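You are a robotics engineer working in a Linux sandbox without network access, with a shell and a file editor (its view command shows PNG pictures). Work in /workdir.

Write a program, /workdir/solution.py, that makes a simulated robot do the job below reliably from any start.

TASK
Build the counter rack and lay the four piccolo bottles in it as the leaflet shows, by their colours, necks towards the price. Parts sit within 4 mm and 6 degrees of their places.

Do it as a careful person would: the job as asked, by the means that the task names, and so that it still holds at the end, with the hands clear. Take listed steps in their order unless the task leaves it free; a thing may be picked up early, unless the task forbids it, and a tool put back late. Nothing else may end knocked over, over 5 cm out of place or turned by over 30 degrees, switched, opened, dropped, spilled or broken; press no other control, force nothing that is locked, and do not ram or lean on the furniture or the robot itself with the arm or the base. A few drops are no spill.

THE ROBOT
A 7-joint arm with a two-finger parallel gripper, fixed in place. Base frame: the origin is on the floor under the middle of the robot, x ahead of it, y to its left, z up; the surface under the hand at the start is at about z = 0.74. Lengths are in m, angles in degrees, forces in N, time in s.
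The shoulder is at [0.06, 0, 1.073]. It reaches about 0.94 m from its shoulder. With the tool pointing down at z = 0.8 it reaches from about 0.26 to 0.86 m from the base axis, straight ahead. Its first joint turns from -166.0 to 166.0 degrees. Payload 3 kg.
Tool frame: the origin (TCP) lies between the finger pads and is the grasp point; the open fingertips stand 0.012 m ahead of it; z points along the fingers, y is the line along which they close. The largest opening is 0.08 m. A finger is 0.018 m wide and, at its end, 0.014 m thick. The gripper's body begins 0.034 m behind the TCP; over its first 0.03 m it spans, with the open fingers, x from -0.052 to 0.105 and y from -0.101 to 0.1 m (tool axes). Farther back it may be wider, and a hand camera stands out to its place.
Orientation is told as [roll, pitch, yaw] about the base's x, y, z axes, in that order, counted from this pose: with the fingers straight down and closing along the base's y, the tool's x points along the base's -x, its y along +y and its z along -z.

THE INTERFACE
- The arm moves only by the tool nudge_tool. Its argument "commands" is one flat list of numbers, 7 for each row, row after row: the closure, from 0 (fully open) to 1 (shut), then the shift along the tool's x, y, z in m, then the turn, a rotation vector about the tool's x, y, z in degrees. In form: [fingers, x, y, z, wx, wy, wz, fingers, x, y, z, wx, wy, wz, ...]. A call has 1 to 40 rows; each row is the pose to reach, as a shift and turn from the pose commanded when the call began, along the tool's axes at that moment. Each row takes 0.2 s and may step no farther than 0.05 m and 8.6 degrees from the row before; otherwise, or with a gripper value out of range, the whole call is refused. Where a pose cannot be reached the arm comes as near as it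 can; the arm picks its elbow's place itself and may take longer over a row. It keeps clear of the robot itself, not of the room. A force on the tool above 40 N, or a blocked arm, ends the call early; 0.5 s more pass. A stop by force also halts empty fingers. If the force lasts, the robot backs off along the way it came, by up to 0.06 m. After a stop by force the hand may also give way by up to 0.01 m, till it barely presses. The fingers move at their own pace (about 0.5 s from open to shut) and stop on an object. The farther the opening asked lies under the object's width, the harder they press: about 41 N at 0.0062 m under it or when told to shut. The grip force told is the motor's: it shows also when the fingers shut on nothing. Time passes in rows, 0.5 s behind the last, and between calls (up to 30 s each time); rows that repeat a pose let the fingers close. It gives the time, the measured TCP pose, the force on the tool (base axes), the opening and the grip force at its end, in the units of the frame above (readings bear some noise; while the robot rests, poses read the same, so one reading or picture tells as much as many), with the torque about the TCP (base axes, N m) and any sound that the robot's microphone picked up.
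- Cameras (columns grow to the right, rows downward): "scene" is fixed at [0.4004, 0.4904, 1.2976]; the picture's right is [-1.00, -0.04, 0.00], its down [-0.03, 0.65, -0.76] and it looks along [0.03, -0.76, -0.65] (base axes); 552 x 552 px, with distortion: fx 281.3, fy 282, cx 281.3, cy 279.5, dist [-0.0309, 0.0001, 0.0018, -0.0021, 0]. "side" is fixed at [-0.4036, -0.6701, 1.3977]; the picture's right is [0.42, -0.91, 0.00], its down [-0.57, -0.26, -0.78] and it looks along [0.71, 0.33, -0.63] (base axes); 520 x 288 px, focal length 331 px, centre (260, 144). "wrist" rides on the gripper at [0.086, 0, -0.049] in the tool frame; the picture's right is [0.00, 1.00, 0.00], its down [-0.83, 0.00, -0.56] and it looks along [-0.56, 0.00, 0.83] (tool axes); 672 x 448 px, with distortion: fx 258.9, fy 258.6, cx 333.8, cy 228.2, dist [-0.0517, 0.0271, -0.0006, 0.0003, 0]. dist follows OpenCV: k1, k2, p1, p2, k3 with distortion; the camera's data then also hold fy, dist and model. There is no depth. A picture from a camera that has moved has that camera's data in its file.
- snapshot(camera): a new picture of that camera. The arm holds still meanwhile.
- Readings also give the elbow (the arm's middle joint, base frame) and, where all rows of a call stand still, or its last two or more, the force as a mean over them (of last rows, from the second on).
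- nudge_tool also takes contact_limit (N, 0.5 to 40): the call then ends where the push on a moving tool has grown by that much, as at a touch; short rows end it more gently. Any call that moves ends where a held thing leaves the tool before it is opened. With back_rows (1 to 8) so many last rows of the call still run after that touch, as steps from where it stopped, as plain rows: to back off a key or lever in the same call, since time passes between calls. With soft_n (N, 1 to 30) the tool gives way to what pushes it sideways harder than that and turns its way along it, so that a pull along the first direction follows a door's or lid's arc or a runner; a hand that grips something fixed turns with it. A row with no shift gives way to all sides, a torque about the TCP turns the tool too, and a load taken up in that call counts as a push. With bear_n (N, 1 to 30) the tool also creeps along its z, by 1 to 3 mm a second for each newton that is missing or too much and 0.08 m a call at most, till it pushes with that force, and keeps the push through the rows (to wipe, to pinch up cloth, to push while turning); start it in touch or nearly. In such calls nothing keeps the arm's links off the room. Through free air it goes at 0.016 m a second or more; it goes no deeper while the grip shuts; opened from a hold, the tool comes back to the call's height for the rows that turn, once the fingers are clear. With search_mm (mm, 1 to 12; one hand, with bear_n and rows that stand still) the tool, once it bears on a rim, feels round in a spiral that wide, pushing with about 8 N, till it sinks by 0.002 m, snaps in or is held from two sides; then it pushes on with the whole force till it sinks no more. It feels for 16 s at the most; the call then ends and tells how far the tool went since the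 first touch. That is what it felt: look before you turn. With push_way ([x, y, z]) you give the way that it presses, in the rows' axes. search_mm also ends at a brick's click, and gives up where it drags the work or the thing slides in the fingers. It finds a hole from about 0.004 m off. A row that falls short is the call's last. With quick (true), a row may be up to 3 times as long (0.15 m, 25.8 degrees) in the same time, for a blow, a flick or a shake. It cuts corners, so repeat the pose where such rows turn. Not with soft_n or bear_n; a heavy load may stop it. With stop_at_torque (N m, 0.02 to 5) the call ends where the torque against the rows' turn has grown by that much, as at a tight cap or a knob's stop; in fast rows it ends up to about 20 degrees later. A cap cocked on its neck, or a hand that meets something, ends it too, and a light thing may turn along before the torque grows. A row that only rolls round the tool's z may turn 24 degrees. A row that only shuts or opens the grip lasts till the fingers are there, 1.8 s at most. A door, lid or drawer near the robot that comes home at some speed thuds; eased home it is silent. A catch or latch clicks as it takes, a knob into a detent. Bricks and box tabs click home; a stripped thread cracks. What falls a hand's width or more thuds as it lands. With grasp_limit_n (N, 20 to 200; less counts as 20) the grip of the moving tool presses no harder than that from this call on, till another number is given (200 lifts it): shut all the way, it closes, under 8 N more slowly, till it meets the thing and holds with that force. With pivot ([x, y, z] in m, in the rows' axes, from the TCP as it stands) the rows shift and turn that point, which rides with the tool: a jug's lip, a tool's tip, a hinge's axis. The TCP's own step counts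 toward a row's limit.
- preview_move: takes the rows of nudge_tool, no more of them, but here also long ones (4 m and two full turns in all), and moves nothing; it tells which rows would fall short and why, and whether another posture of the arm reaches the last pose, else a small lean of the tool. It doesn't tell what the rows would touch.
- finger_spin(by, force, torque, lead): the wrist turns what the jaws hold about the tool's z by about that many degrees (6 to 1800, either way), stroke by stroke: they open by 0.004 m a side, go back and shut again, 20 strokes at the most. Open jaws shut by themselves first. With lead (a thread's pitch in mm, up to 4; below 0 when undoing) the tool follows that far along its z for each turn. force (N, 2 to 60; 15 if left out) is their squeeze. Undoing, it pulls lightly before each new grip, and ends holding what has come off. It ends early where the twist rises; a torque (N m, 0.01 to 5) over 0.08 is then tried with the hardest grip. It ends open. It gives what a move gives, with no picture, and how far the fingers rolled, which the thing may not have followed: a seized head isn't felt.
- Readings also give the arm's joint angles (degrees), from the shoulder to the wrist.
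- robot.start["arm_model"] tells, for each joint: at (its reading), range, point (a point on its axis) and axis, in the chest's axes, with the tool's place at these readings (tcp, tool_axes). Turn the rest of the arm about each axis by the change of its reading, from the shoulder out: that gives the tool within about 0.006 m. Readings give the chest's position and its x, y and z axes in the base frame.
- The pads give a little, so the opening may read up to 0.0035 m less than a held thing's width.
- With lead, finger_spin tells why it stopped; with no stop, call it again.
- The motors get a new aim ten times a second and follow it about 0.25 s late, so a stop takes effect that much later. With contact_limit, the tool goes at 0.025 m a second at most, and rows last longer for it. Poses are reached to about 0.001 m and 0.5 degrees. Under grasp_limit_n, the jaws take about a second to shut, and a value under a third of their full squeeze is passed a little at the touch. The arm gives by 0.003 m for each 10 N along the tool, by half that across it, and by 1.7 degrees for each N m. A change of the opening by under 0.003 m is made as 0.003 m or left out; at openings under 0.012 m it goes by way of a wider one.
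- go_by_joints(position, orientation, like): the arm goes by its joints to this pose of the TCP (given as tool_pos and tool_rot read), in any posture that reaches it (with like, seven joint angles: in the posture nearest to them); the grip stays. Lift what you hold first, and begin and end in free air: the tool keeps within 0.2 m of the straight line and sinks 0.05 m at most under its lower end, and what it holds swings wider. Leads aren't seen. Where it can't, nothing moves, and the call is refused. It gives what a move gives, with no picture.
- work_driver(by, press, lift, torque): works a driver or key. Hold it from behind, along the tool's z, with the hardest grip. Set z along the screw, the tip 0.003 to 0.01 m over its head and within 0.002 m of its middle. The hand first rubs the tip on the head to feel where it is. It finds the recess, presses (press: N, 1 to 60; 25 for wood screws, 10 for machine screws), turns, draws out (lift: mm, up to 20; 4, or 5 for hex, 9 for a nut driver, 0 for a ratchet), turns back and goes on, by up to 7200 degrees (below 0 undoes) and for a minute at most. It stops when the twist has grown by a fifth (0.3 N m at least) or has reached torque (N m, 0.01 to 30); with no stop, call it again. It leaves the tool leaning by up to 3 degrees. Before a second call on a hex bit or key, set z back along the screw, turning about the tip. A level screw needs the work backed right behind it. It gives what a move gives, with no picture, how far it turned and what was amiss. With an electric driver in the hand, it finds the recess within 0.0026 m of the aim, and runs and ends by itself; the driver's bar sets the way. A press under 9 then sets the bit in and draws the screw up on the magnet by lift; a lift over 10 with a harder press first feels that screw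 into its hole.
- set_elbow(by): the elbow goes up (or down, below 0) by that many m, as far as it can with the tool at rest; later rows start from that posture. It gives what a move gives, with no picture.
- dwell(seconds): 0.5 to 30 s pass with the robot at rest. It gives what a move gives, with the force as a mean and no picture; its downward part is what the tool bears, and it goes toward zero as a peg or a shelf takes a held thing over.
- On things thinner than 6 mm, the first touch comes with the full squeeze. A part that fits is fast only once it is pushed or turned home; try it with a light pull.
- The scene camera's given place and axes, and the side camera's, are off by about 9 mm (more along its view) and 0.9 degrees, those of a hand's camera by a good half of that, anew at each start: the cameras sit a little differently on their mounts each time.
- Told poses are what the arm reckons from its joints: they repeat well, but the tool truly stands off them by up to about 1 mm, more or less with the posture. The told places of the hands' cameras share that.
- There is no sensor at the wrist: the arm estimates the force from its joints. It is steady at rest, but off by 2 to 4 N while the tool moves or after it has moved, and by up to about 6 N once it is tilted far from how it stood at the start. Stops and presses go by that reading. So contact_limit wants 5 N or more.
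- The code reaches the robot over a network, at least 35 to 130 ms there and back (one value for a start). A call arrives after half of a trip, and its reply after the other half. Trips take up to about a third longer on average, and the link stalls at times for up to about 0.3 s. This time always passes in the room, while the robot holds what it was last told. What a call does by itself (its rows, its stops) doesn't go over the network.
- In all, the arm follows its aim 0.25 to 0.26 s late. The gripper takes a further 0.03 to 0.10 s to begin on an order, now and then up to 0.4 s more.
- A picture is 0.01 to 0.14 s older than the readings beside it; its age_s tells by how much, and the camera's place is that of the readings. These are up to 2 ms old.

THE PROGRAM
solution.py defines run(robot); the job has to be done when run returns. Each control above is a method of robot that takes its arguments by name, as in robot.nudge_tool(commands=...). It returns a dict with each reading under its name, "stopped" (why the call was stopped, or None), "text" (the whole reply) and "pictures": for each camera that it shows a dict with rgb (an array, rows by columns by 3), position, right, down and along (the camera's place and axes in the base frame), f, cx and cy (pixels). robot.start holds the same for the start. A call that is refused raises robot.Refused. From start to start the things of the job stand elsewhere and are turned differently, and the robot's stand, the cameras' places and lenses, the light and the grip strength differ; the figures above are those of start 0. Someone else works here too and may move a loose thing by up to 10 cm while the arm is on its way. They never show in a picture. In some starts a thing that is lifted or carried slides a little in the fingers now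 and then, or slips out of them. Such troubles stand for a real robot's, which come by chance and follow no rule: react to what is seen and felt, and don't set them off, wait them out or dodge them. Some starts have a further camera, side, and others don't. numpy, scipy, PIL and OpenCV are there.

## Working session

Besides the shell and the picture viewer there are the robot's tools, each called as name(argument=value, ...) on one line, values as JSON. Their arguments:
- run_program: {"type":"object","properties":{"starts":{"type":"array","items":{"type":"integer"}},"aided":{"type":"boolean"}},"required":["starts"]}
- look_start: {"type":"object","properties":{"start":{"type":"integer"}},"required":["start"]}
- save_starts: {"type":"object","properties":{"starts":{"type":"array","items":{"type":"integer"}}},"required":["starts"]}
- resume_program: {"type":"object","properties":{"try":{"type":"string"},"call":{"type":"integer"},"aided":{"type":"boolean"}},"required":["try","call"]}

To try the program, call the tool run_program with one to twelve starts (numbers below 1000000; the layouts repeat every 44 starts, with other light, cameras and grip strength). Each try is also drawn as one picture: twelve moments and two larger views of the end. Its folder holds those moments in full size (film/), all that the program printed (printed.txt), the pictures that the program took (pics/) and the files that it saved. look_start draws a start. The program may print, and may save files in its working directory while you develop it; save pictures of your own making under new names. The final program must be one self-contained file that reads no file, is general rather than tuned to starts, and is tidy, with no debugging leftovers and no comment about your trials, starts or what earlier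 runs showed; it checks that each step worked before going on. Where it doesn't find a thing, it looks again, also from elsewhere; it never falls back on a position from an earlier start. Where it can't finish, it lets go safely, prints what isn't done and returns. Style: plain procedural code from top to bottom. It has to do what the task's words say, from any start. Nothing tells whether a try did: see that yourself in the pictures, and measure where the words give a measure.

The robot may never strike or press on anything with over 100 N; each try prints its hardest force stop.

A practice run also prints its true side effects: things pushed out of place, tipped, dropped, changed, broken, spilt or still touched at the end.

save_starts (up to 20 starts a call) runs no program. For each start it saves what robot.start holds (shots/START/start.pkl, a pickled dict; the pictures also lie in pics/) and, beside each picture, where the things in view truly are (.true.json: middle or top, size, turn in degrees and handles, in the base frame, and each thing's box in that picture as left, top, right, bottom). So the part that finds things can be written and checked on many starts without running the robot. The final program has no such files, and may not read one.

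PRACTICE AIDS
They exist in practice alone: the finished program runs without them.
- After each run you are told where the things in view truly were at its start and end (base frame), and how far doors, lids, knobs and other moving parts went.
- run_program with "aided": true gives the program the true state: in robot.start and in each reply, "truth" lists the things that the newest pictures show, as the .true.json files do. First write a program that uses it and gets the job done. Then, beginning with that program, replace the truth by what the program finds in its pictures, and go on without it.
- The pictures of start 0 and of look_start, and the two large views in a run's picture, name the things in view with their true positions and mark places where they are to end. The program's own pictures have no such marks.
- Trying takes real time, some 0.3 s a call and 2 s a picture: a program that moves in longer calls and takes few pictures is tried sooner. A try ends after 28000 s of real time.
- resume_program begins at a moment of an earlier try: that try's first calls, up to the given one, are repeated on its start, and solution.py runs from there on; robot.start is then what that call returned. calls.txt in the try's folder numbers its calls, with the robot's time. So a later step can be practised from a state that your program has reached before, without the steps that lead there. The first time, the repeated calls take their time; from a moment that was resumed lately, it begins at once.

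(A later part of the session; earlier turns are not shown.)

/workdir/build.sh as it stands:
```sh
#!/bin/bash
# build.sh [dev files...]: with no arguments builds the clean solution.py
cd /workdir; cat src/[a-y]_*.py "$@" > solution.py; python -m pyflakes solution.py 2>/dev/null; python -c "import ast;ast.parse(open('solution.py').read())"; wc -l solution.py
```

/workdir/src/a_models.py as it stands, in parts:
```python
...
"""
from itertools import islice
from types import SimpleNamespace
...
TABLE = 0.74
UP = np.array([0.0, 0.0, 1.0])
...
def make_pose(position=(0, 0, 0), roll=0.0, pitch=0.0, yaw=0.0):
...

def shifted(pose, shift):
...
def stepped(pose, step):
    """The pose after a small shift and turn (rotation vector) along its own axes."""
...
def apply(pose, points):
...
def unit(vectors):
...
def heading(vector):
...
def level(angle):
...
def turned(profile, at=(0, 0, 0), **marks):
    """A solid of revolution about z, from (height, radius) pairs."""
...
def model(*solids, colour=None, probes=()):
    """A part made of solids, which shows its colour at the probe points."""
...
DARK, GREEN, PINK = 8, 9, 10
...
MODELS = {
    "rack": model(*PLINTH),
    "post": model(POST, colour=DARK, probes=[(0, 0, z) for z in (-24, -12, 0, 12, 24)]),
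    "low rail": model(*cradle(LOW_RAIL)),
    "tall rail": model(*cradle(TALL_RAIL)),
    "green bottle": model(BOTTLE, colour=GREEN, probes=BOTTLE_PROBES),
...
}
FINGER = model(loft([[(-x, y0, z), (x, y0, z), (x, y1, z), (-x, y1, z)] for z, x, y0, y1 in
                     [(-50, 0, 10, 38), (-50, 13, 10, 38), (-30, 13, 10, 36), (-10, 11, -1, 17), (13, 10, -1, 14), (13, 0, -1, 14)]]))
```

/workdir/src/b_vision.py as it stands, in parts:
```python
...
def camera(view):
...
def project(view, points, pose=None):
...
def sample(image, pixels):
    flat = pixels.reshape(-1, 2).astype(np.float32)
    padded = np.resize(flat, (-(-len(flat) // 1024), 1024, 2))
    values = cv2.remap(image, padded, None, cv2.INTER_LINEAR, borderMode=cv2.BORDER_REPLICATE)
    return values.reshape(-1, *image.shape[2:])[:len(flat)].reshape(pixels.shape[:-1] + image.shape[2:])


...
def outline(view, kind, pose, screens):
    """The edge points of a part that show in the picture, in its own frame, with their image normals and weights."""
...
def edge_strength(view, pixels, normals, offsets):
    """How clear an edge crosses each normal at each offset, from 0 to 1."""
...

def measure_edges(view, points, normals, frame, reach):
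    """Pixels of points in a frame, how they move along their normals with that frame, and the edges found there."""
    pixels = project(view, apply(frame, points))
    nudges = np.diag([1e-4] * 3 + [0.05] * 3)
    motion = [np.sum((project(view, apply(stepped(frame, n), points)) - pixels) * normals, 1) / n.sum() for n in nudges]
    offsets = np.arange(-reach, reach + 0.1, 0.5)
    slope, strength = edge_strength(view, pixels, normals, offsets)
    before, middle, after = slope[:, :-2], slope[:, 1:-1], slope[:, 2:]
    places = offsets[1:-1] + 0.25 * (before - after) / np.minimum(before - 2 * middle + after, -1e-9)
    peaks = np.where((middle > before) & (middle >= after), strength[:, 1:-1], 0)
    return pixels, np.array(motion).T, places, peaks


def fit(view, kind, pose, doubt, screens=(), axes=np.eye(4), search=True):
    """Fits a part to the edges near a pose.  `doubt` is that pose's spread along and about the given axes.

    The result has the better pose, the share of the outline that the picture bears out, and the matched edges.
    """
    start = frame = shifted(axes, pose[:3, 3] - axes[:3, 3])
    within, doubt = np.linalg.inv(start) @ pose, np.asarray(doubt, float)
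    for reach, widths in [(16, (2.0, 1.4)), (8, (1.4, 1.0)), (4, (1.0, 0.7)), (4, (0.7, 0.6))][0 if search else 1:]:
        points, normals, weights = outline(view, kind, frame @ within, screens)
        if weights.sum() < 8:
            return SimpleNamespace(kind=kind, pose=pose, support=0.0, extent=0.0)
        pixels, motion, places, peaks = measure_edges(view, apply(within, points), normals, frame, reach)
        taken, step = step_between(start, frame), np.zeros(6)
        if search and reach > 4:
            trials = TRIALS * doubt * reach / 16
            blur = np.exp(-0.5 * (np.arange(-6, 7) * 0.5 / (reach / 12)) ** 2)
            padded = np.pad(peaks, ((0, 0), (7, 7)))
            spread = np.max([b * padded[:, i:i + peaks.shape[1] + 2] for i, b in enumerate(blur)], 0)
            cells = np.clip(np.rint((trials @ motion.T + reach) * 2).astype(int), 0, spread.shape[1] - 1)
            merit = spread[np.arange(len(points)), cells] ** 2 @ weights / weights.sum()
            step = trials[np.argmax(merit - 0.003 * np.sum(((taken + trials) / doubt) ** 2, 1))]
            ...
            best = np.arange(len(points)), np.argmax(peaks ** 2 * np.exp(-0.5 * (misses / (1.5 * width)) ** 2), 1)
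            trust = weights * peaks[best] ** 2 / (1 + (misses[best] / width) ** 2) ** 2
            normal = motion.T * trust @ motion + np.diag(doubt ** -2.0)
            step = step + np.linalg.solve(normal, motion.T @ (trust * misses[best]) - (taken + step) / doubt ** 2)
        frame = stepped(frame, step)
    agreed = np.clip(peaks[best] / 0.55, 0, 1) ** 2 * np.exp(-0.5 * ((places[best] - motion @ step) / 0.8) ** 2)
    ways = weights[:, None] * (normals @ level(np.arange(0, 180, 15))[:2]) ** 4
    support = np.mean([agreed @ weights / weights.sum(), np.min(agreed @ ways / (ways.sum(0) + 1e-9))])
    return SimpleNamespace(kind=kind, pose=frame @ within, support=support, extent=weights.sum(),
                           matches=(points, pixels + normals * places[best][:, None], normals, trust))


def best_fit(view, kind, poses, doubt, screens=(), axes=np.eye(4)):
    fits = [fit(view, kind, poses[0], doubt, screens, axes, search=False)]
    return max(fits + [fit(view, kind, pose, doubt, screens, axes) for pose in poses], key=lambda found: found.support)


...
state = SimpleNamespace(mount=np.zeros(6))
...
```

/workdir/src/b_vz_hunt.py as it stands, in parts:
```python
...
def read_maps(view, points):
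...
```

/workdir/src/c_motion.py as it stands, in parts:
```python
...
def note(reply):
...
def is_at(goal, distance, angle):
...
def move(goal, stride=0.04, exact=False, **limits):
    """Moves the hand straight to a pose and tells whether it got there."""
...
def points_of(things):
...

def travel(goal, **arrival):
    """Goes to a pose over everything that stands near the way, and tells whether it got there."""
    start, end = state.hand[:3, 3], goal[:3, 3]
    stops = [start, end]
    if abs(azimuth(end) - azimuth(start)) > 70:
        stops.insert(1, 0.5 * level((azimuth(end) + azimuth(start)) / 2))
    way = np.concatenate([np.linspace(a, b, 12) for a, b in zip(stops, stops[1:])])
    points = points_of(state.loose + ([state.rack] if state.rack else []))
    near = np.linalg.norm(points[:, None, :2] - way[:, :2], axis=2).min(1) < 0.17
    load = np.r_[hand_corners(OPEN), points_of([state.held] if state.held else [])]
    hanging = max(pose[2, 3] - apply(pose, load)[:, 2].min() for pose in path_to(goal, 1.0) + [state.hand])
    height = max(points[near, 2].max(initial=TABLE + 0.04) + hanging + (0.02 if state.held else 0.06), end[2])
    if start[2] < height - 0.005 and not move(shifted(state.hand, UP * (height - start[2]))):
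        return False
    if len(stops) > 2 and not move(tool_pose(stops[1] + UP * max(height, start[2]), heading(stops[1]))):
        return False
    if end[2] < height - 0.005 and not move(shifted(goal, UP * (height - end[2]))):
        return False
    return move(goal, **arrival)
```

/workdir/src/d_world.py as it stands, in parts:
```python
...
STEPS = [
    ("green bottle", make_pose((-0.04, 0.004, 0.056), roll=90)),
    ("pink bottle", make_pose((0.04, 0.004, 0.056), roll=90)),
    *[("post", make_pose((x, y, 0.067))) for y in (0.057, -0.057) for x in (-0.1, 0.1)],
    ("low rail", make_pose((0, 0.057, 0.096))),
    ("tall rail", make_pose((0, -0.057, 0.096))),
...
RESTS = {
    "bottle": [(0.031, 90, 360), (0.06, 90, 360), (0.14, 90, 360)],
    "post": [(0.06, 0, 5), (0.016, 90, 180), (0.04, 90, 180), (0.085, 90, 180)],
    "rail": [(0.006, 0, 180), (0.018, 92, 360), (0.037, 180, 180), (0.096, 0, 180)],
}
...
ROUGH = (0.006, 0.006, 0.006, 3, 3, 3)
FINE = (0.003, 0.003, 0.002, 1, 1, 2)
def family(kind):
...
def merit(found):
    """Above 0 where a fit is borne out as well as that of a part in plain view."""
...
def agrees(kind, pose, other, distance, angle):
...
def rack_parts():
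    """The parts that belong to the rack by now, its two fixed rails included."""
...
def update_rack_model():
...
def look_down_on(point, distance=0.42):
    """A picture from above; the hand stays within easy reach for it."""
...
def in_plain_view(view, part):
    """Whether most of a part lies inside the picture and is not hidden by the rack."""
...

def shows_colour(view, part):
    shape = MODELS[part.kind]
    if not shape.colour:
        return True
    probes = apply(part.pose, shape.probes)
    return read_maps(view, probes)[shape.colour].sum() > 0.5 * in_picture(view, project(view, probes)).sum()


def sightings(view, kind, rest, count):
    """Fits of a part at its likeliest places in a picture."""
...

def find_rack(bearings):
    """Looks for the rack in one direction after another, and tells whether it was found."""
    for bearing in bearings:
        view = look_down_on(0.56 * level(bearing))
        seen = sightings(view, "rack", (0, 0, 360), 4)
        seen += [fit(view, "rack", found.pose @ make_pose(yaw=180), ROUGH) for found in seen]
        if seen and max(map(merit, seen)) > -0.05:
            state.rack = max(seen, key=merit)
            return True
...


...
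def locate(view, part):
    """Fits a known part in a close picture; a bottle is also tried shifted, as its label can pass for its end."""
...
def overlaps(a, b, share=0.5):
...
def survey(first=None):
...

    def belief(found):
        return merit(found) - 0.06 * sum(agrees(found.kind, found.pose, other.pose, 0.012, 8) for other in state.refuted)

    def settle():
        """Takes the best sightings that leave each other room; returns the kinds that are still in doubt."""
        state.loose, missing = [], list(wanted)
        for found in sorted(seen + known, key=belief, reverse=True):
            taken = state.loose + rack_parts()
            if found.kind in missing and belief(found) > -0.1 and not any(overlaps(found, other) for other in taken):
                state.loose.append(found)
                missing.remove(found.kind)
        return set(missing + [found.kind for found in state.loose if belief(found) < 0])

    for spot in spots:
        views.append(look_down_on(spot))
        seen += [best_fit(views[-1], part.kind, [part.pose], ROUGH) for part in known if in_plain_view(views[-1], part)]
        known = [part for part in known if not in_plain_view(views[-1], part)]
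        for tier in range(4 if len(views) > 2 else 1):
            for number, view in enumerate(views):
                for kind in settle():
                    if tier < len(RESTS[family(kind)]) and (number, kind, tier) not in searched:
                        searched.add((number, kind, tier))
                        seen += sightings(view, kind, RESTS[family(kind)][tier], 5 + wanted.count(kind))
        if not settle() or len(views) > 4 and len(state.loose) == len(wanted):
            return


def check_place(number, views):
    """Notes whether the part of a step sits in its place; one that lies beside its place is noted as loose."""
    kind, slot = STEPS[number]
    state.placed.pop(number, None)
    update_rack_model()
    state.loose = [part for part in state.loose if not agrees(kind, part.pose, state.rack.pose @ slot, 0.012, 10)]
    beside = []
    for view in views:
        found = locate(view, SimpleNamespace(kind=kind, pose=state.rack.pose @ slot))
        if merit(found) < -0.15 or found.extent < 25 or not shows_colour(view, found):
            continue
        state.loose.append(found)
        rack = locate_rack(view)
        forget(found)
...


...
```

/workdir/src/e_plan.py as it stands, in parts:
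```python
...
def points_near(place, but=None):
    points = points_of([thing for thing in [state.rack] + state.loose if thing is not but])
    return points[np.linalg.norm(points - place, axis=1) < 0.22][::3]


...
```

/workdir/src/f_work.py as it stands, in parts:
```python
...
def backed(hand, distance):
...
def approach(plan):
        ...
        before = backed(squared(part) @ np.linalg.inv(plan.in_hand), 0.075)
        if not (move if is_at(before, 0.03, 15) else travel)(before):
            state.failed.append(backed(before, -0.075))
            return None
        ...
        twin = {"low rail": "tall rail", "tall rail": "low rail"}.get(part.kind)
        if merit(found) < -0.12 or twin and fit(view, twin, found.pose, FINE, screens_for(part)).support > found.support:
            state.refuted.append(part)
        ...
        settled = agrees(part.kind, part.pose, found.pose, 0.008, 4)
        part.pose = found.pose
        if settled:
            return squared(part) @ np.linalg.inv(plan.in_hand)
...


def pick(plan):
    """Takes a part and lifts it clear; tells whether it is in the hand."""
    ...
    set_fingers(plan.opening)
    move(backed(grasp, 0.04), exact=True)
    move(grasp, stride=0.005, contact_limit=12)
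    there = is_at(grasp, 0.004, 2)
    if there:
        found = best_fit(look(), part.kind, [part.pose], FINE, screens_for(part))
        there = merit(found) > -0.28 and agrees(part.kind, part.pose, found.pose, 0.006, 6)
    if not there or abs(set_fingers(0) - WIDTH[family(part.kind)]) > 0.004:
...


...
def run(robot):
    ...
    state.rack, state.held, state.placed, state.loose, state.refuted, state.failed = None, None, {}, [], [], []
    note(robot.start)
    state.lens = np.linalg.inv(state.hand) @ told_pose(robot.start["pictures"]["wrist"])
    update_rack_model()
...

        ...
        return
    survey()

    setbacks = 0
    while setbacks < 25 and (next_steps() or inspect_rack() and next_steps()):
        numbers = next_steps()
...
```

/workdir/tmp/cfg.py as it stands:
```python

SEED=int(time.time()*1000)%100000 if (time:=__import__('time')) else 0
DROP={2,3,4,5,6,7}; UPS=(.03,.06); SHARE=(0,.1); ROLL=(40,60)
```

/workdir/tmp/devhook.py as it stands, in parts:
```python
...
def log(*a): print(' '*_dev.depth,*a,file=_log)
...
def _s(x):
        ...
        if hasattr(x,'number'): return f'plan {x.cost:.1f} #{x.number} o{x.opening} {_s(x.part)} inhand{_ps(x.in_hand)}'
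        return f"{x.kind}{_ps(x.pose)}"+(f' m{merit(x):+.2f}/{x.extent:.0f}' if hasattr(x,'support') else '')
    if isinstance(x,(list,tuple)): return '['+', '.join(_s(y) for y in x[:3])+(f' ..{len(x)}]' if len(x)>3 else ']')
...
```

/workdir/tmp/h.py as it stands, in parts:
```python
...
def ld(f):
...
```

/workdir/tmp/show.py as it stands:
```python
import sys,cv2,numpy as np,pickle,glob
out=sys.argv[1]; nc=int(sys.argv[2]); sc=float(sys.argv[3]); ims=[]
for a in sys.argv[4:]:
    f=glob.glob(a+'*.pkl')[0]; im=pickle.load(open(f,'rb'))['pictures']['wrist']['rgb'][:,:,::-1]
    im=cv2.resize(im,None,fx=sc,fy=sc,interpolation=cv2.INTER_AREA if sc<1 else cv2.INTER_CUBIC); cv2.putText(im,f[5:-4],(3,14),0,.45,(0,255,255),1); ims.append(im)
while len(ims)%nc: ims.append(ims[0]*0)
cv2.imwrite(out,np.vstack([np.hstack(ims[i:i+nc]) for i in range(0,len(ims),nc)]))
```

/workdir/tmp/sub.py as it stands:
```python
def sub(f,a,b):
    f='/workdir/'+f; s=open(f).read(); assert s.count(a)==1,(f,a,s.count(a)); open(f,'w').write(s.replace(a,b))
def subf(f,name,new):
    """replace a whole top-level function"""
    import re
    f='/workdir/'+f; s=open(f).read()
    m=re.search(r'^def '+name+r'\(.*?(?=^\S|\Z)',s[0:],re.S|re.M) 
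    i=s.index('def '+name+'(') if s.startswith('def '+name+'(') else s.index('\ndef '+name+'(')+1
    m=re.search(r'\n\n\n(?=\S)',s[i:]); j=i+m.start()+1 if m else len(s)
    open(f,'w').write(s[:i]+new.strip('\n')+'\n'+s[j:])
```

```bash
cd /workdir && python tmp/show.py tmp/a.png 2 0.95 runs/013_start56/013 runs/013_start56/051 runs/013_start55/057 runs/013_start55/058
```

```text
(no output)
```

View /workdir/tmp/a.png

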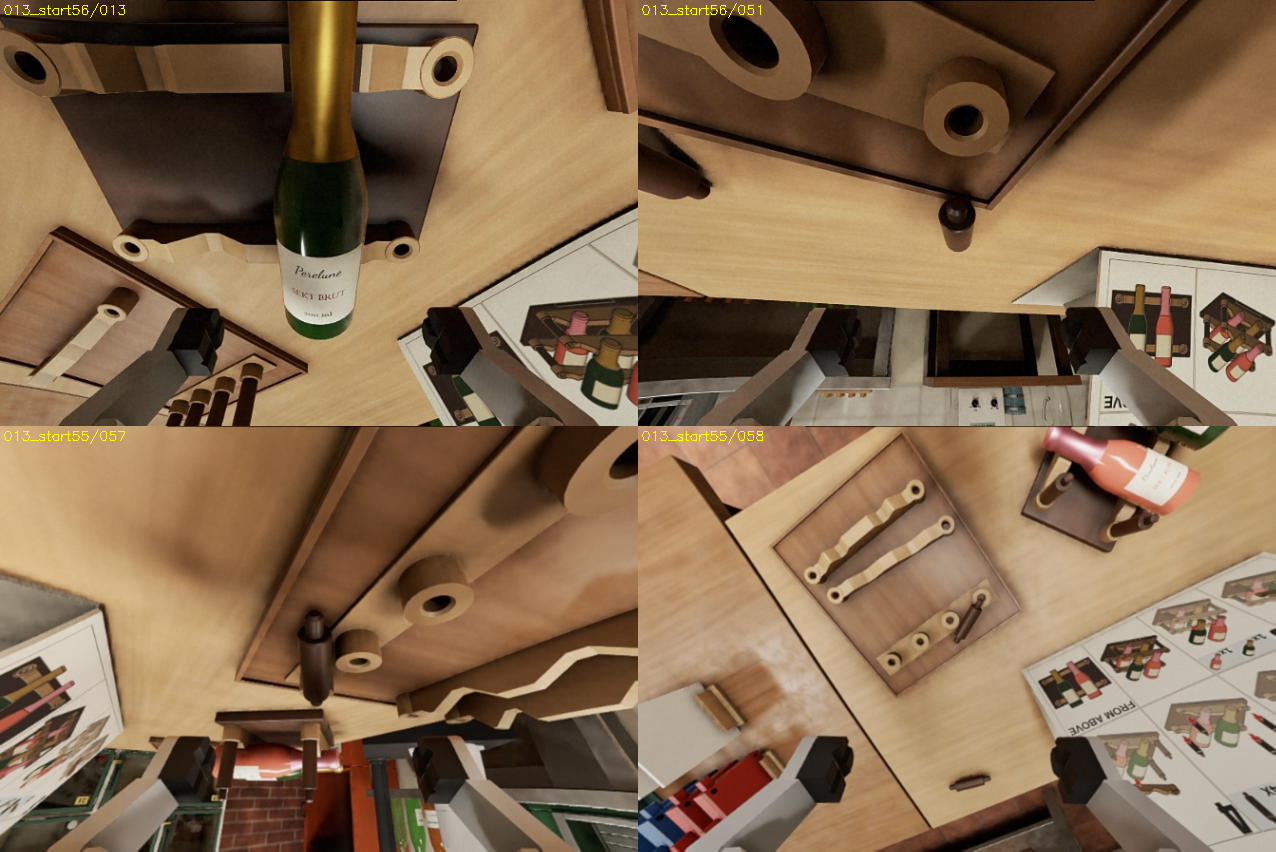

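```bash
cd /workdir/tmp && python - <<'EOF'
from sub import *
f='src/b_vision.py'
subf(f,'measure_edges','''
def measure_edges(view, kind, frame, within, screens, reach):
    """For a part that lies `within` a frame: its outline, how that moves with the frame, and the edges found near it."""
    points, normals, weights = outline(view, kind, frame @ within, screens)
    pixels = project(view, apply(frame @ within, points))
    motion = [np.sum((project(view, apply(stepped(frame, nudge) @ within, points)) - pixels) * normals, 1) / nudge.sum()
              for nudge in np.diag([1e-4] * 3 + [0.05] * 3)]
    offsets = np.arange(-reach, reach + 0.1, 0.5)
    slope, strength = edge_strength(view, pixels, normals, offsets)
    before, middle, after = slope[:, :-2], slope[:, 1:-1], slope[:, 2:]
    places = offsets[1:-1] + 0.25 * (before - after) / np.minimum(before - 2 * middle + after, -1e-9)
    peaks = np.where((middle > before) & (middle >= after), strength[:, 1:-1], 0)
    return points, pixels, normals, weights, np.array(motion).T, places, peaks
''')
sub(f,'''def fit(view, kind, pose, doubt, screens=(), axes=np.eye(4), search=True):
    """Fits a part to the edges near a pose.  `doubt` is that pose's spread along and about the given axes.

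    The result has the better pose, the share of the outline that the picture bears out, and the matched edges.''',
'''def fit(views, kind, pose, doubt, screens=(), axes=np.eye(4), search=True):
    """Fits a part to the edges near a pose.  `doubt` is that pose's spread along and about the given axes.

    The result has the better pose, the share of the outline that the pictures bear out, and the matched edges.''')
sub(f,'''        points, normals, weights = outline(view, kind, frame @ within, screens)
        if weights.sum() < 8:
            return SimpleNamespace(kind=kind, pose=pose, support=0.0, extent=0.0)
        pixels, motion, places, peaks = measure_edges(view, apply(within, points), normals, frame, reach)
''','''        edges = [measure_edges(view, kind, frame, within, screens, reach) for view in views]
        points, pixels, normals, weights, motion, places, peaks = map(np.concatenate, zip(*edges))
        if weights.sum() < 8:
            return SimpleNamespace(kind=kind, pose=pose, support=0.0, extent=0.0)
''')
sub(f,'''    padded = np.resize(flat, (-(-len(flat) // 1024), 1024, 2))''','''    padded = np.resize(flat, (len(flat) // 1024 + 1, 1024, 2))''')
subf(f,'best_fit','''
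def best_fit(views, kind, poses, doubt, screens=(), axes=np.eye(4)):
    fits = [fit(views, kind, poses[0], doubt, screens, axes, search=False)]
    return max(fits + [fit(views, kind, pose, doubt, screens, axes) for pose in poses], key=lambda found: found.support)
''')
import re
for g in 'd_world','f_work':
    p=f'/workdir/src/{g}.py'; s=open(p).read()
    s=re.sub(r'\b(best_fit|fit)\((view|views\[-1\]|look\(\)),',r'\1([\2],',s); open(p,'w').write(s)
EOF
cat > t13.py <<'EOF'
from h import *
from h import S
def load(f):
    d=pickle.load(open(f,'rb')); v=ld(f); state.mount=d['mount']
    for k,x in d['state'].items(): setattr(state,k,x)
    update_rack_model(); return v
def tru(v,near):
    t=min(v.truth,key=lambda t:np.linalg.norm(np.subtract(t['centre'],near))); return t
def desc(f):
    a=f.pose[:3,2]; return f"{(f.pose[:3,3]*1000).round(1)} tilt {np.degrees(np.arcsin(abs(a[2]))):.1f} head {heading(a)%180:.0f} m{merit(f):+.2f}/{f.extent:.0f}"
def along_sight(view,pose):
    z=unit(pose[:3,3]-camera(view)[:3,3]); x=unit(np.cross(z,UP+[.01,0,0])); A=np.eye(4); A[:3,:3]=np.c_[x,np.cross(z,x),z]; return A
if __name__=='__main__':
  for r,ns,pose,near in(('013_start55',range(58,66),make_pose((.6627,.2364,.7562),90,0,79),57),('013_start56',range(52,60),make_pose((.6306,.3971,.7545),90,0,147),51),('013_start56',range(52,60),make_pose((.7228,.2617,.7568),90,0,144),None),('013_start57',range(56,66),make_pose((.5747,.2639,.7804),90,0,43),55),('013_start57',range(56,66),make_pose((.5628,.4174,.7558),90,0,35),None)):
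    vs=[load(f'runs/{r}/{n:03d}.pkl') for n in ns]; P=SimpleNamespace(kind='post',pose=pose)
    vs=[v for v in vs if v.hand[2,3]>1.05 and in_plain_view(v,P)]
    print(r,len(vs),tru(vs[0],pose[:3,3]))
    f=fit(vs[:1],'post',pose,ROUGH); print('  one',desc(f))
    for k in(2,3,4):
        t=time.time(); g=fit(vs[:k],'post',f.pose,(.0015,.0015,.012,12,12,2),axes=along_sight(vs[0],f.pose)); print('  ',k,desc(g),round(time.time()-t,2))
    if near:
        v=load(f'runs/{r}/{near:03d}.pkl'); print('   near',desc(locate(v,g)))
EOF
cd ..; OMP_NUM_THREADS=1 python tmp/t13.py
```

```text
013_start55 5 {'name': 'rack post', 'centre': [0.662, 0.236, 0.766], 'size': [0.02, 0.02, 0.086], 'yaw': -121.0, 'tilt': 105, 'foot_top_z': [0.741, 0.79]}
  one [662.6 236.8 756.7] tilt 0.2 head 168 m+0.01/49
   2 [661.8 235.6 765.8] tilt 13.8 head 170 m+0.07/97 0.04
   3 [662.  235.7 765.7] tilt 14.0 head 170 m+0.05/146 0.06
   4 [662.  235.7 765.8] tilt 14.1 head 170 m+0.05/196 0.09
   near [660.  236.2 766.3] tilt 14.3 head 170 m-0.04/79
013_start56 5 {'name': 'rack post', 'centre': [0.628, 0.393, 0.757], 'size': [0.02, 0.02, 0.086], 'yaw': -23.0, 'tilt': 105, 'foot_top_z': [0.733, 0.781]}
  one [631.2 398.1 755.2] tilt 0.0 head 59 m-0.06/47
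   2 [631.9 398.5 752. ] tilt 0.7 head 59 m-0.04/92 0.04
   3 [633.7 400.8 743.2] tilt 0.7 head 59 m-0.12/139 0.05
   4 [633.8 400.7 743.3] tilt 0.7 head 59 m-0.10/185 0.07
   near [634.1 401.5 743.5] tilt 0.6 head 59 m-0.21/39
013_start56 5 {'name': 'rack post', 'centre': [0.719, 0.258, 0.758], 'size': [0.02, 0.02, 0.086], 'yaw': 149.0, 'tilt': 107, 'foot_top_z': [0.733, 0.783]}
  one [721.7 261.8 756.7] tilt 1.0 head 56 m-0.10/48
   2 [722.1 261.5 756.1] tilt 1.3 head 57 m-0.06/94 0.04
   3 [721.9 261.4 756.5] tilt 1.5 head 57 m-0.13/153 0.06
   4 [722.3 261.4 756.1] tilt 1.3 head 57 m-0.14/201 0.08
013_start57 5 {'name': 'rack post', 'centre': [0.587, 0.253, 0.759], 'size': [0.02, 0.02, 0.086], 'yaw': 42.0, 'tilt': 90, 'foot_top_z': [0.747, 0.772]}
  one [574.1 264.7 781.2] tilt 0.1 head 132 m-0.19/51
   2 [575.1 263.6 772. ] tilt 0.9 head 132 m-0.24/96 0.03
   3 [573.3 265.2 784.8] tilt 3.5 head 133 m-0.18/156 0.05
   4 [574.1 264.8 781.3] tilt 0.7 head 133 m-0.24/204 0.07
   near [574.7 263.9 782.4] tilt 0.8 head 132 m-0.23/105
013_start57 6 {'name': 'rack post', 'centre': [0.563, 0.417, 0.753], 'size': [0.02, 0.02, 0.086], 'yaw': 66.0, 'tilt': 97, 'foot_top_z': [0.736, 0.77]}
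  one [562.8 417.5 755.6] tilt 0.1 head 125 m+0.01/46
   2 [562.6 417.9 754.7] tilt 5.9 head 124 m-0.01/93 0.04
   3 [562.6 417.7 755.1] tilt 6.4 head 124 m-0.05/140 0.05
   4 [562.2 417.2 756.5] tilt 7.2 head 123 m-0.02/189 0.08
```

```bash
cd /workdir && cat > tmp/t14.py <<'EOF'
from t13 import *
def triangulate(found,views):
    sight=unit(found.pose[:3,3]-camera(views[0])[:3,3])
    length=found.pose[:3,0 if family(found.kind)=='rail' else 2]
    hinge=unit(np.cross(sight,length))
    starts=[]
    for depth in(0,-.012,.012,-.025,.025):
        for tilt in(0,-10,10,-20,20):
            p=shifted(found.pose,sight*depth); p[:3,:3]=Rotation.from_rotvec(hinge*tilt,degrees=True).as_matrix()@p[:3,:3]; starts.append(p)
    g=best_fit(views[:2],found.kind,starts,(.004,.004,.005,4,4,4))
    return best_fit(views,found.kind,[g.pose],(.004,.004,.005,4,4,4))
for r,ns in(('013_start55',range(58,66)),('013_start56',range(52,60)),('013_start57',range(56,66))):
    vs=[load(f'runs/{r}/{n:03d}.pkl') for n in ns]; vs=[v for v in vs if v.hand[2,3]>1.05][:4]
    T={tuple(t['centre']):t for v in vs for t in v.truth if 'post' in t['name'] and t['tilt']>20 and t['tilt']<160}
    print(r,[(t['centre'],t['tilt']) for t in T.values()])
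    for v in vs[:3]:
        for tier in(1,2):
            for f in sorted(sightings(v,'post',RESTS['post'][tier],7),key=merit)[::-1]:
                if merit(f)<-.15: continue
                o=sorted([w for w in vs if w is not v and in_plain_view(w,f)],key=lambda w:-np.linalg.norm(w.told[:3,3]-v.told[:3,3]))
                if not o: print('  ',tier,desc(f),'alone'); continue
                t=time.time(); g=triangulate(f,[v]+o)
                print('  ',tier,desc(f),'->',len(o)+1,desc(g),'d',round(min(np.linalg.norm(g.pose[:3,3]-c) for c in T)*1000),round(time.time()-t,1))
EOF
OMP_NUM_THREADS=1 python tmp/t14.py
```

```text
013_start55 [([0.662, 0.236, 0.766], 105), ([0.973, 0.347, 0.75], 90)]
   1 [662.5 236.7 756.7] tilt 0.3 head 169 m+0.01/49 -> 3 [662.3 235.6 765.6] tilt 14.1 head 170 m+0.05/146 d 1 1.0
   1 [961.8 344.  755. ] tilt 0.2 head 125 m-0.15/42 -> 3 [961.6 342.  757. ] tilt 8.1 head 119 m-0.09/128 d 14 1.0
   2 [727.4 429.7 786.8] tilt 1.0 head 139 m-0.11/50 -> 3 [728.  430.2 786.3] tilt 1.8 head 138 m-0.13/104 d 206 0.9
   2 [657.3 234.7 779.3] tilt 0.4 head 168 m-0.12/52 -> 3 [662.3 235.6 765.6] tilt 14.1 head 170 m+0.05/146 d 1 0.9
   2 [653.9 233.3 780.5] tilt 0.7 head 167 m-0.12/50 -> 3 [662.2 235.6 765.6] tilt 14.2 head 170 m+0.05/146 d 1 1.0
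013_start56 [([0.628, 0.393, 0.757], 105), ([0.719, 0.258, 0.758], 107)]
   1 [626.5 390.3 755.9] tilt 0.3 head 60 m-0.01/48 -> 3 [628.  392.4 756.5] tilt 14.8 head 59 m+0.08/141 d 1 1.0
   1 [718.5 256.3 756.2] tilt 1.2 head 57 m-0.03/49 -> 3 [719.1 257.4 756.9] tilt 16.0 head 52 m+0.06/154 d 1 0.9
   1 [532.7 603.1 754.4] tilt 0.2 head 60 m-0.15/48 -> 4 [531.2 619.3 732.9] tilt 9.8 head 57 m-0.24/188 d 247 1.0
   2 [626.  392.8 778.4] tilt 0.2 head 60 m-0.03/50 -> 3 [628.  392.4 756.5] tilt 15.2 head 59 m+0.08/141 d 1 1.0
   2 [711.5 266.6 780.7] tilt 0.2 head 60 m-0.04/51 -> 3 [719.1 257.4 757. ] tilt 16.4 head 51 m+0.07/154 d 1 1.0
   1 [ 11.3 413.2 756.3] tilt 0.4 head 42 m-0.15/62 alone
   2 [348.3 491.5 780.3] tilt 0.2 head 85 m-0.12/62 -> 2 [355.3 486.9 769.9] tilt 17.0 head 73 m-0.15/113 d 289 0.9
   2 [236.7 493.1 779.1] tilt 0.3 head 96 m-0.14/59 alone
   1 [721.5 261.1 757.5] tilt 0.3 head 59 m-0.04/46 -> 3 [719.1 257.4 756.9] tilt 16.4 head 51 m+0.07/154 d 1 0.9
   1 [631.2 397.2 755.2] tilt 0.2 head 59 m-0.05/46 -> 3 [628.  392.4 756.5] tilt 15.2 head 59 m+0.08/141 d 1 1.0
   1 [720.4 259.9 758.3] tilt 0.4 head 59 m-0.09/46 -> 3 [719.1 257.4 756.9] tilt 16.4 head 51 m+0.07/154 d 1 1.0
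   1 [716.7 253.1 757.5] tilt 0.5 head 59 m-0.13/46 -> 3 [719.2 257.4 756.8] tilt 16.3 head 51 m+0.07/154 d 1 1.0
   2 [625.3 389.6 779.6] tilt 0.1 head 60 m-0.11/49 -> 3 [628.  392.5 756.5] tilt 15.2 head 59 m+0.08/141 d 1 1.0
   2 [710.4 261.9 780.8] tilt 0.2 head 59 m-0.12/49 -> 3 [719.1 257.4 756.9] tilt 16.4 head 51 m+0.07/154 d 1 0.9
   2 [705.4 252.7 779.9] tilt 0.4 head 56 m-0.14/49 -> 3 [719.2 257.4 756.9] tilt 16.1 head 52 m+0.07/154 d 1 1.0
   2 [283.2 421.3 780.3] tilt 0.2 head 159 m-0.15/73 alone
013_start57 [([0.563, 0.417, 0.753], 97), ([0.587, 0.253, 0.759], 90)]
   1 [562.8 417.4 755.8] tilt 0.2 head 125 m+0.02/46 -> 3 [562.4 418.1 754.8] tilt 8.5 head 123 m-0.04/140 d 2 1.0
   1 [588.3 253.5 756.6] tilt 0.2 head 133 m-0.05/48 -> 3 [587.1 253.8 760.3] tilt 0.5 head 132 m-0.05/147 d 2 1.0
   2 [581.5 257.1 780.9] tilt 0.2 head 134 m-0.07/51 -> 3 [587.  253.8 760.5] tilt 0.5 head 132 m-0.05/148 d 2 1.0
   1 [723.7 436.6 753.9] tilt 0.4 head 134 m-0.04/28 -> 3 [713.8 425.8 774.3] tilt 7.1 head 127 m-0.13/124 d 153 0.9
   1 [586.9 254.2 757.1] tilt 0.3 head 131 m-0.11/44 -> 3 [587.  253.9 760.7] tilt 0.5 head 132 m-0.05/148 d 2 1.0
   1 [559.7 414.5 756. ] tilt 0.0 head 119 m-0.12/48 -> 3 [558.6 416.3 756.1] tilt 9.2 head 117 m-0.12/142 d 5 1.0
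   2 [711.8 425.6 777. ] tilt 0.7 head 134 m-0.02/28 -> 3 [712.7 425.9 775.5] tilt 6.6 head 128 m-0.14/124 d 152 0.9
   2 [583.4 252.1 780.1] tilt 0.2 head 132 m-0.11/47 -> 3 [584.4 253.8 769.6] tilt 9.5 head 131 m-0.08/152 d 11 1.1
```

```bash
cd /workdir/tmp && python - <<'EOF'
from sub import *
f='src/d_world.py'
sub(f,'''def find_rack(''','''def triangulate(found, view, views):
    """Fits a sighting to all pictures that show it, trying other depths and slopes; gives it if they bear it out."""
    eye, length = view.told[:3, 3], found.pose[:3, 0 if family(found.kind) == "rail" else 2]
    others = [other for other in views if np.linalg.norm(other.told[:3, 3] - eye) > 0.07 and in_plain_view(other, found)]
    others.sort(key=lambda other: abs(np.linalg.norm(other.told[:3, 3] - eye) - 0.25))
    if merit(found) < -0.2 or not others:
        return []
    sight, starts = unit(found.pose[:3, 3] - eye), []
    for depth, slope in product((0, -0.012, 0.012, -0.025, 0.025), (0, -10, 10, -20, 20)):
        starts.append(shifted(found.pose, sight * depth))
        starts[-1][:3, :3] = Rotation.from_rotvec(unit(np.cross(sight, length)) * slope, degrees=True).as_matrix() @ found.pose[:3, :3]
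    found = best_fit([view, others[0]], found.kind, starts, ROUGH)
    found = best_fit([view] + others[:2], found.kind, [found.pose], ROUGH)
    found.stray = True
    return [found] if merit(found) > -0.105 and points_of([found])[:, 2].min() > TABLE - 0.006 else []


def find_rack(''')
sub('src/a_models.py','import islice','import islice, product')
sub('src/b_vision.py','support=0.0, extent=0.0)','support=0.0, extent=0.0, stray=False)')
sub('src/b_vision.py','extent=weights.sum(),\n','extent=weights.sum(), stray=False,\n')
subf(f,'survey','''
def belief(found):
    doubts = sum(agrees(found.kind, found.pose, other.pose, 0.012, 8) for other in state.refuted)
    return merit(found) + 0.06 * (found.stray - doubts)


def settle(seen):
    """Takes the best sightings that leave each other room as the loose parts; returns the kinds still in doubt."""
    state.loose, missing = [], [kind for number, (kind, _) in enumerate(STEPS) if number not in state.placed]
    for found in sorted(seen, key=belief, reverse=True):
        if found.kind in missing and belief(found) > -0.1 and not any(overlaps(found, other) for other in state.loose + rack_parts()):
            state.loose.append(found)
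            missing.remove(found.kind)
    return set(missing + [found.kind for found in state.loose if belief(found) < 0])


def survey(first=None):
    """Looks over the table, round a given point first, till every part that is still to be fitted has been found."""
    bearing = heading(state.rack.pose[:3, 3])
    spots = [] if first is None else [apply(make_pose(yaw=turn), first) for turn in (0, 14, -14)]
    spots += [reach * level(bearing + turn) for reach, turn in
              ((0.6, 28), (0.6, -28), (0.6, 0), (0.7, -20), (0.7, 20), (0.5, 50), (0.4, 0), (0.5, -50))]
    views, seen, known, searched = [], [], list(state.loose), set()
    for spot in spots:
        views.append(look_down_on(spot))
        for part in [part for part in known if in_plain_view(views[-1], part)]:
            known = [other for other in known if other is not part]
            seen.append(best_fit(views[-1:], part.kind, [part.pose], FINE))
            seen[-1].stray = part.stray
        for stage, number in np.ndindex(5 if len(views) > 2 else 1, len(views)):
            for kind in settle(seen + known):
                if stage <= len(RESTS[family(kind)]) and (stage, number, kind) not in searched:
                    searched.add((stage, number, kind))
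                    for found in sightings(views[number], kind, RESTS[family(kind)][max(stage - 1, 0)], 9 if kind == "post" else 6):
                        if stage == 0:
                            seen.append(found)
                        elif not any(overlaps(found, other) for other in state.loose + rack_parts() if other.sure):
                            seen += triangulate(found, views[number], views)
        if not settle(seen + known) or len(views) > 4 and len(state.loose) + len(state.placed) == len(STEPS):
            return
''')
sub(f,"for other in state.loose + rack_parts() if other.sure):","for other in state.loose if belief(other) > 0):")
sub(f,'''        if merit(found) < -0.15 or found.extent < 25 or not shows_colour(view, found):
''','''        if merit(found) < -0.15 or found.extent < 25 or shows_other_colour(view, found):
''')
subf(f,'shows_colour','''
def colours_of(view, part):
    """How much of each colour the picture shows at a part's probe points."""
    return read_maps(view, apply(part.pose, MODELS[part.kind].probes)).mean(1)


def shows_colour(view, part):
    return not MODELS[part.kind].colour or colours_of(view, part)[MODELS[part.kind].colour] > 0.55


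def shows_other_colour(view, part):
    if family(part.kind) != "bottle":
        return False
    colours = colours_of(view, part)
    return colours[[GREEN, PINK]].max() > colours[MODELS[part.kind].colour] + 0.15
''')
f='src/c_motion.py'
sub(f,'def travel(goal, **arrival):','def travel(goal, lowest=0.0, **arrival):')
sub(f,'(0.02 if state.held else 0.06), end[2])','(0.02 if state.held else 0.06), end[2], lowest)')
f='src/f_work.py'
sub(f,'''        if not (move if is_at(before, 0.03, 15) else travel)(before):
''','''        if is_at(before, 0.03, 15):
            arrived = move(before, contact_limit=14)
        else:
            arrived = travel(before, lowest=1.05, contact_limit=14) if part.stray else travel(before)
        if not arrived:
''')
sub(f,'''        if merit(found) < -0.12 or twin and''','''        if merit(found) < -0.12 - 0.1 * part.stray or twin and''')
sub(f,'''        part.pose = found.pose
        if settled:''','''        if merit(found) > -0.12:
            part.pose = found.pose
        if settled:''')
sub(f,'''    move(backed(grasp, 0.04), exact=True)
    move(grasp, stride=0.005, contact_limit=12)
    there = is_at(grasp, 0.004, 2)
''','''    if not part.stray:
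        move(backed(grasp, 0.04), exact=True)
    move(grasp, stride=0.005, contact_limit=12)
    there = is_at(grasp, 0.009, 2.5)
''')
sub(f,'''        there = merit(found) > -0.28 and agrees(''','''        there = (part.stray or merit(found) > -0.28) and agrees(''')
sub('src/e_plan.py','''    return points[np.linalg.norm(points - place, axis=1) < 0.22][::3]''','''    points = np.r_[points, state.holders]
    return points[np.linalg.norm(points - place, axis=1) < 0.22][::3]''')
sub(f,'''        return
    survey()
''','''        return
    survey()
    state.holders = np.concatenate([state.holders] + [HOLDER + [*part.pose[:2, 3], TABLE] for part in state.loose if part.kind == "post"])
''')
sub(f,'''    note(robot.start)
''','''    state.holders = np.zeros((0, 3))
    note(robot.start)
''')
sub('src/a_models.py','''FINGER = model(''','''HOLDER = turned([(15, 13), (28, 13), (28, 6)])[1][:, :3]
FINGER = model(''')
sub('tmp/devhook.py',"if hasattr(x,'support') else '')","+'s'*getattr(x,'stray',0) if hasattr(x,'support') else '')")
EOF
cd ..; grep -n "holder" aided.py lib0.py tmp/geo.py | head -3; cat > tmp/t15.py <<'EOF'
from t13 import *
v=load('runs/013_start56/051.pkl')
im=cv2.resize(v.rgb[:,:,::-1],None,fx=1.3,fy=1.3)
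for c in((.58,.321),(.614,.272)):
    for q in project(v,HOLDER+[*c,TABLE]): cv2.circle(im,tuple(int(x) for x in q*1.3),1,(255,255,0),-1)
cv2.imwrite('tmp/a.png',im[:300])
v=load('runs/013_start56/013.pkl')
print(colours_of(v,SimpleNamespace(kind='green bottle',pose=make_pose((.3107,.4428,.796),89.6,0,-97.2)))[8:])
EOF
OMP_NUM_THREADS=1 python tmp/t15.py
```

```text
[0.3   0.339 0.013]
```

View /workdir/tmp/a.png

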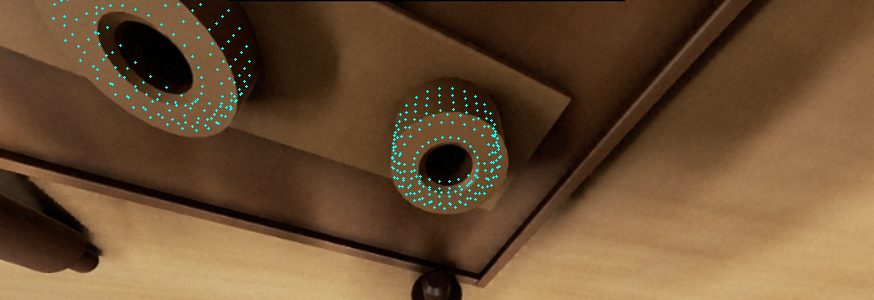

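```bash
cd /workdir && sed -i 's/turned(\[(15, 13), (28, 13), (28, 6)\])/turned([(12, 14), (28, 14), (28, 6)])/' src/a_models.py && sed -i 's/^DROP=.*/DROP={2,5,6,7}; UPS=(.0,.03); SHARE=(0,.06); ROLL=(40,60)/' tmp/cfg.py && sed -i 's/if fam==.rail.: move(state.hand@/if fam=="rail": move(shifted(state.hand,UP*.04)); move(state.hand@/' tmp/drop.py && sed -i 's/setbacks < 25/setbacks < 14/' src/f_work.py && ./build.sh tmp/devhook.py tmp/cfg.py tmp/drop.py; cat > tmp/dg.sh <<'EOF'
#!/bin/bash
# digest of a run with mishaps
for d in "$@"; do echo "== $d"; grep -E 'DROP|left the tool|> pick.*[0-9]s inhand|< (pick|place|lower_into|measure_hold) False|line_up None|roll_over|^      [a-z].*[0-9]s$|TRUTH.* (8[0-9]|9[0-9]|1[0-7][0-9]|[2-7][0-9]) [0-9]+$|plans \[\]|passed its limit|blocked|put_back|search_mm|find_rack' $d/log.txt | grep -v 'TRUTH piccolo.* 90 [0-9]*$' | sed -E 's/ q \[[^]]*\]//; s/ cpu[0-9.]+//; s/\] t .*STOP stopped in row [0-9]+:/]/; s/\] t .*search_mm.*/] search/' | cut -c1-125 | uniq | head -${N:-40}; done
EOF
chmod +x tmp/dg.sh
```

```text
1231 solution.py
```

run_program(starts=[58,59,60], aided=true)

```text
start 58: the program ran to its end; ended at 1667 s after 513 calls; force stops 0; side effects: cr post on the floor; picture: runs/014_start58/film.png
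truly, at the start (base frame, m): rack plinth middle [0.448, 0.37, 0.767], turned -12.0 degrees; rack post middle [0.698, 0.292, 0.798], turned -44.0 degrees; rack post middle [0.741, 0.25, 0.798], turned -44.0 degrees; rack post middle [0.784, 0.208, 0.798], turned -44.0 degrees; rack post middle [0.827, 0.166, 0.798], turned -44.0 degrees; low cradle rail middle [0.699, 0.165, 0.762], turned -44.0 degrees; tall cradle rail middle [0.612, 0.115, 0.768], turned -76.0 degrees; piccolo bottle middle [0.147, 0.605, 0.775], turned 53.0 degrees; piccolo bottle middle [0.103, 0.545, 0.775], turned 53.0 degrees; piccolo bottle middle [0.192, 0.664, 0.775], turned 53.0 degrees; piccolo bottle middle [0.236, 0.723, 0.775], turned 53.0 degrees; leaflet middle [0.605, 0.653, 0.873], turned -45.0 degrees; parts board middle [0.17, 0.632, 0.747], turned -37.0 degrees; parts board middle [0.692, 0.157, 0.754], turned -44.0 degrees
truly, at the end (base frame, m): rack plinth middle [0.448, 0.37, 0.767], turned -12.0 degrees; rack post middle [0.558, 0.404, 0.807], turned -80.0 degrees; rack post middle [0.533, 0.293, 0.807], turned -77.0 degrees; rack post middle [0.763, 0.211, 0.799], turned -59.0 degrees; rack post middle [-0.924, -0.318, 0.01], turned 34.0 degrees; low cradle rail middle [0.699, 0.165, 0.762], turned -44.0 degrees; tall cradle rail middle [0.612, 0.115, 0.768], turned -76.0 degrees; piccolo bottle middle [0.148, 0.605, 0.775], turned 53.0 degrees; piccolo bottle middle [0.488, 0.365, 0.796], turned -12.0 degrees; piccolo bottle middle [0.192, 0.664, 0.775], turned 53.0 degrees; piccolo bottle middle [0.41, 0.382, 0.796], turned -12.0 degrees
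Not done: step 3, a post.
Not done: step 5, a post.
Not done: step 7, a low rail.
Not done: step 8, a tall rail.
Not done: step 9, a pink bottle.
Not done: step 10, a green bottle.
placed 4 pics 183 cpu 973 err 0 1 99 1 99 1 99 99 80 80

start 59: the program ran to its end; ended at 862 s after 462 calls; force stops 0; side effects: none; picture: runs/014_start59/film.png
truly, at the start (base frame, m): rack plinth middle [0.374, 0.396, 0.767], turned 125.0 degrees; rack post middle [0.614, 0.265, 0.798], turned -50.0 degrees; rack post middle [0.653, 0.219, 0.798], turned -50.0 degrees; rack post middle [0.692, 0.173, 0.798], turned -50.0 degrees; rack post middle [0.731, 0.128, 0.798], turned -50.0 degrees; low cradle rail middle [0.604, 0.138, 0.762], turned -50.0 degrees; tall cradle rail middle [0.535, 0.08, 0.768], turned -50.0 degrees; piccolo bottle middle [0.11, 0.574, 0.775], turned 53.0 degrees; piccolo bottle middle [0.066, 0.514, 0.775], turned 53.0 degrees; piccolo bottle middle [0.154, 0.633, 0.775], turned 53.0 degrees; piccolo bottle middle [0.198, 0.693, 0.775], turned 53.0 degrees; parts board middle [0.133, 0.601, 0.747], turned -37.0 degrees
truly, at the end (base frame, m): rack plinth middle [0.374, 0.396, 0.767], turned 125.0 degrees; rack post middle [0.362, 0.51, 0.807], turned -25.0 degrees; rack post middle [0.478, 0.347, 0.807], turned -6.0 degrees; rack post middle [0.27, 0.444, 0.807], turned 30.0 degrees; rack post middle [0.385, 0.281, 0.807], turned 3.0 degrees; low cradle rail middle [0.328, 0.363, 0.849], turned 125.0 degrees; tall cradle rail middle [0.47, 0.049, 0.762], turned -49.0 degrees; piccolo bottle middle [0.11, 0.574, 0.775], turned 53.0 degrees; piccolo bottle middle [0.066, 0.514, 0.775], turned 53.0 degrees; piccolo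 bottle middle [0.349, 0.427, 0.796], turned 125.0 degrees; piccolo bottle middle [0.395, 0.362, 0.796], turned 125.0 degrees; parts board middle [0.596, 0.132, 0.754], turned -50.0 degrees
Not done: step 8, a tall rail.
Not done: step 9, a pink bottle.
Not done: step 10, a green bottle.
placed 7 pics 109 cpu 212 err 2 1 1 1 0 1 1 99 80 80

start 60: the program ran to its end; ended at 578 s after 407 calls; force stops 0; side effects: none; picture: runs/014_start60/film.png
truly, at the start (base frame, m): rack plinth middle [0.415, 0.39, 0.767], turned -161.0 degrees; rack post middle [0.655, 0.271, 0.798], turned -38.0 degrees; rack post middle [0.703, 0.234, 0.798], turned -38.0 degrees; rack post middle [0.751, 0.198, 0.798], turned -38.0 degrees; rack post middle [0.798, 0.161, 0.798], turned -38.0 degrees; low cradle rail middle [0.672, 0.145, 0.762], turned -38.0 degrees; tall cradle rail middle [0.617, 0.073, 0.768], turned -38.0 degrees; piccolo bottle middle [0.141, 0.613, 0.775], turned 37.0 degrees; piccolo bottle middle [0.082, 0.568, 0.775], turned 37.0 degrees; piccolo bottle middle [0.2, 0.657, 0.775], turned 37.0 degrees; piccolo bottle middle [0.259, 0.702, 0.775], turned 37.0 degrees; parts board middle [0.666, 0.137, 0.754], turned -38.0 degrees
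truly, at the end (base frame, m): rack plinth middle [0.415, 0.39, 0.767], turned -161.0 degrees; rack post middle [0.49, 0.476, 0.807], turned 3.0 degrees; rack post middle [0.339, 0.303, 0.807], turned 30.0 degrees; rack post middle [0.528, 0.369, 0.807], turned -4.0 degrees; rack post middle [0.301, 0.411, 0.807], turned -2.0 degrees; low cradle rail middle [0.433, 0.336, 0.849], turned 19.0 degrees; tall cradle rail middle [0.396, 0.444, 0.855], turned 19.0 degrees; piccolo bottle middle [0.454, 0.399, 0.796], turned -161.0 degrees; piccolo bottle middle [0.378, 0.374, 0.796], turned -161.0 degrees; piccolo bottle middle [0.454, 0.399, 0.876], turned -161.0 degrees; piccolo bottle middle [0.378, 0.372, 0.876], turned -161.0 degrees; leaflet middle [0.599, 0.682, 0.873], turned -35.0 degrees; parts board middle [0.666, 0.137, 0.754], turned -38.0 degrees
placed 10 pics 90 cpu 54 err 0 1 0 1 1 1 1 0 0 1
```

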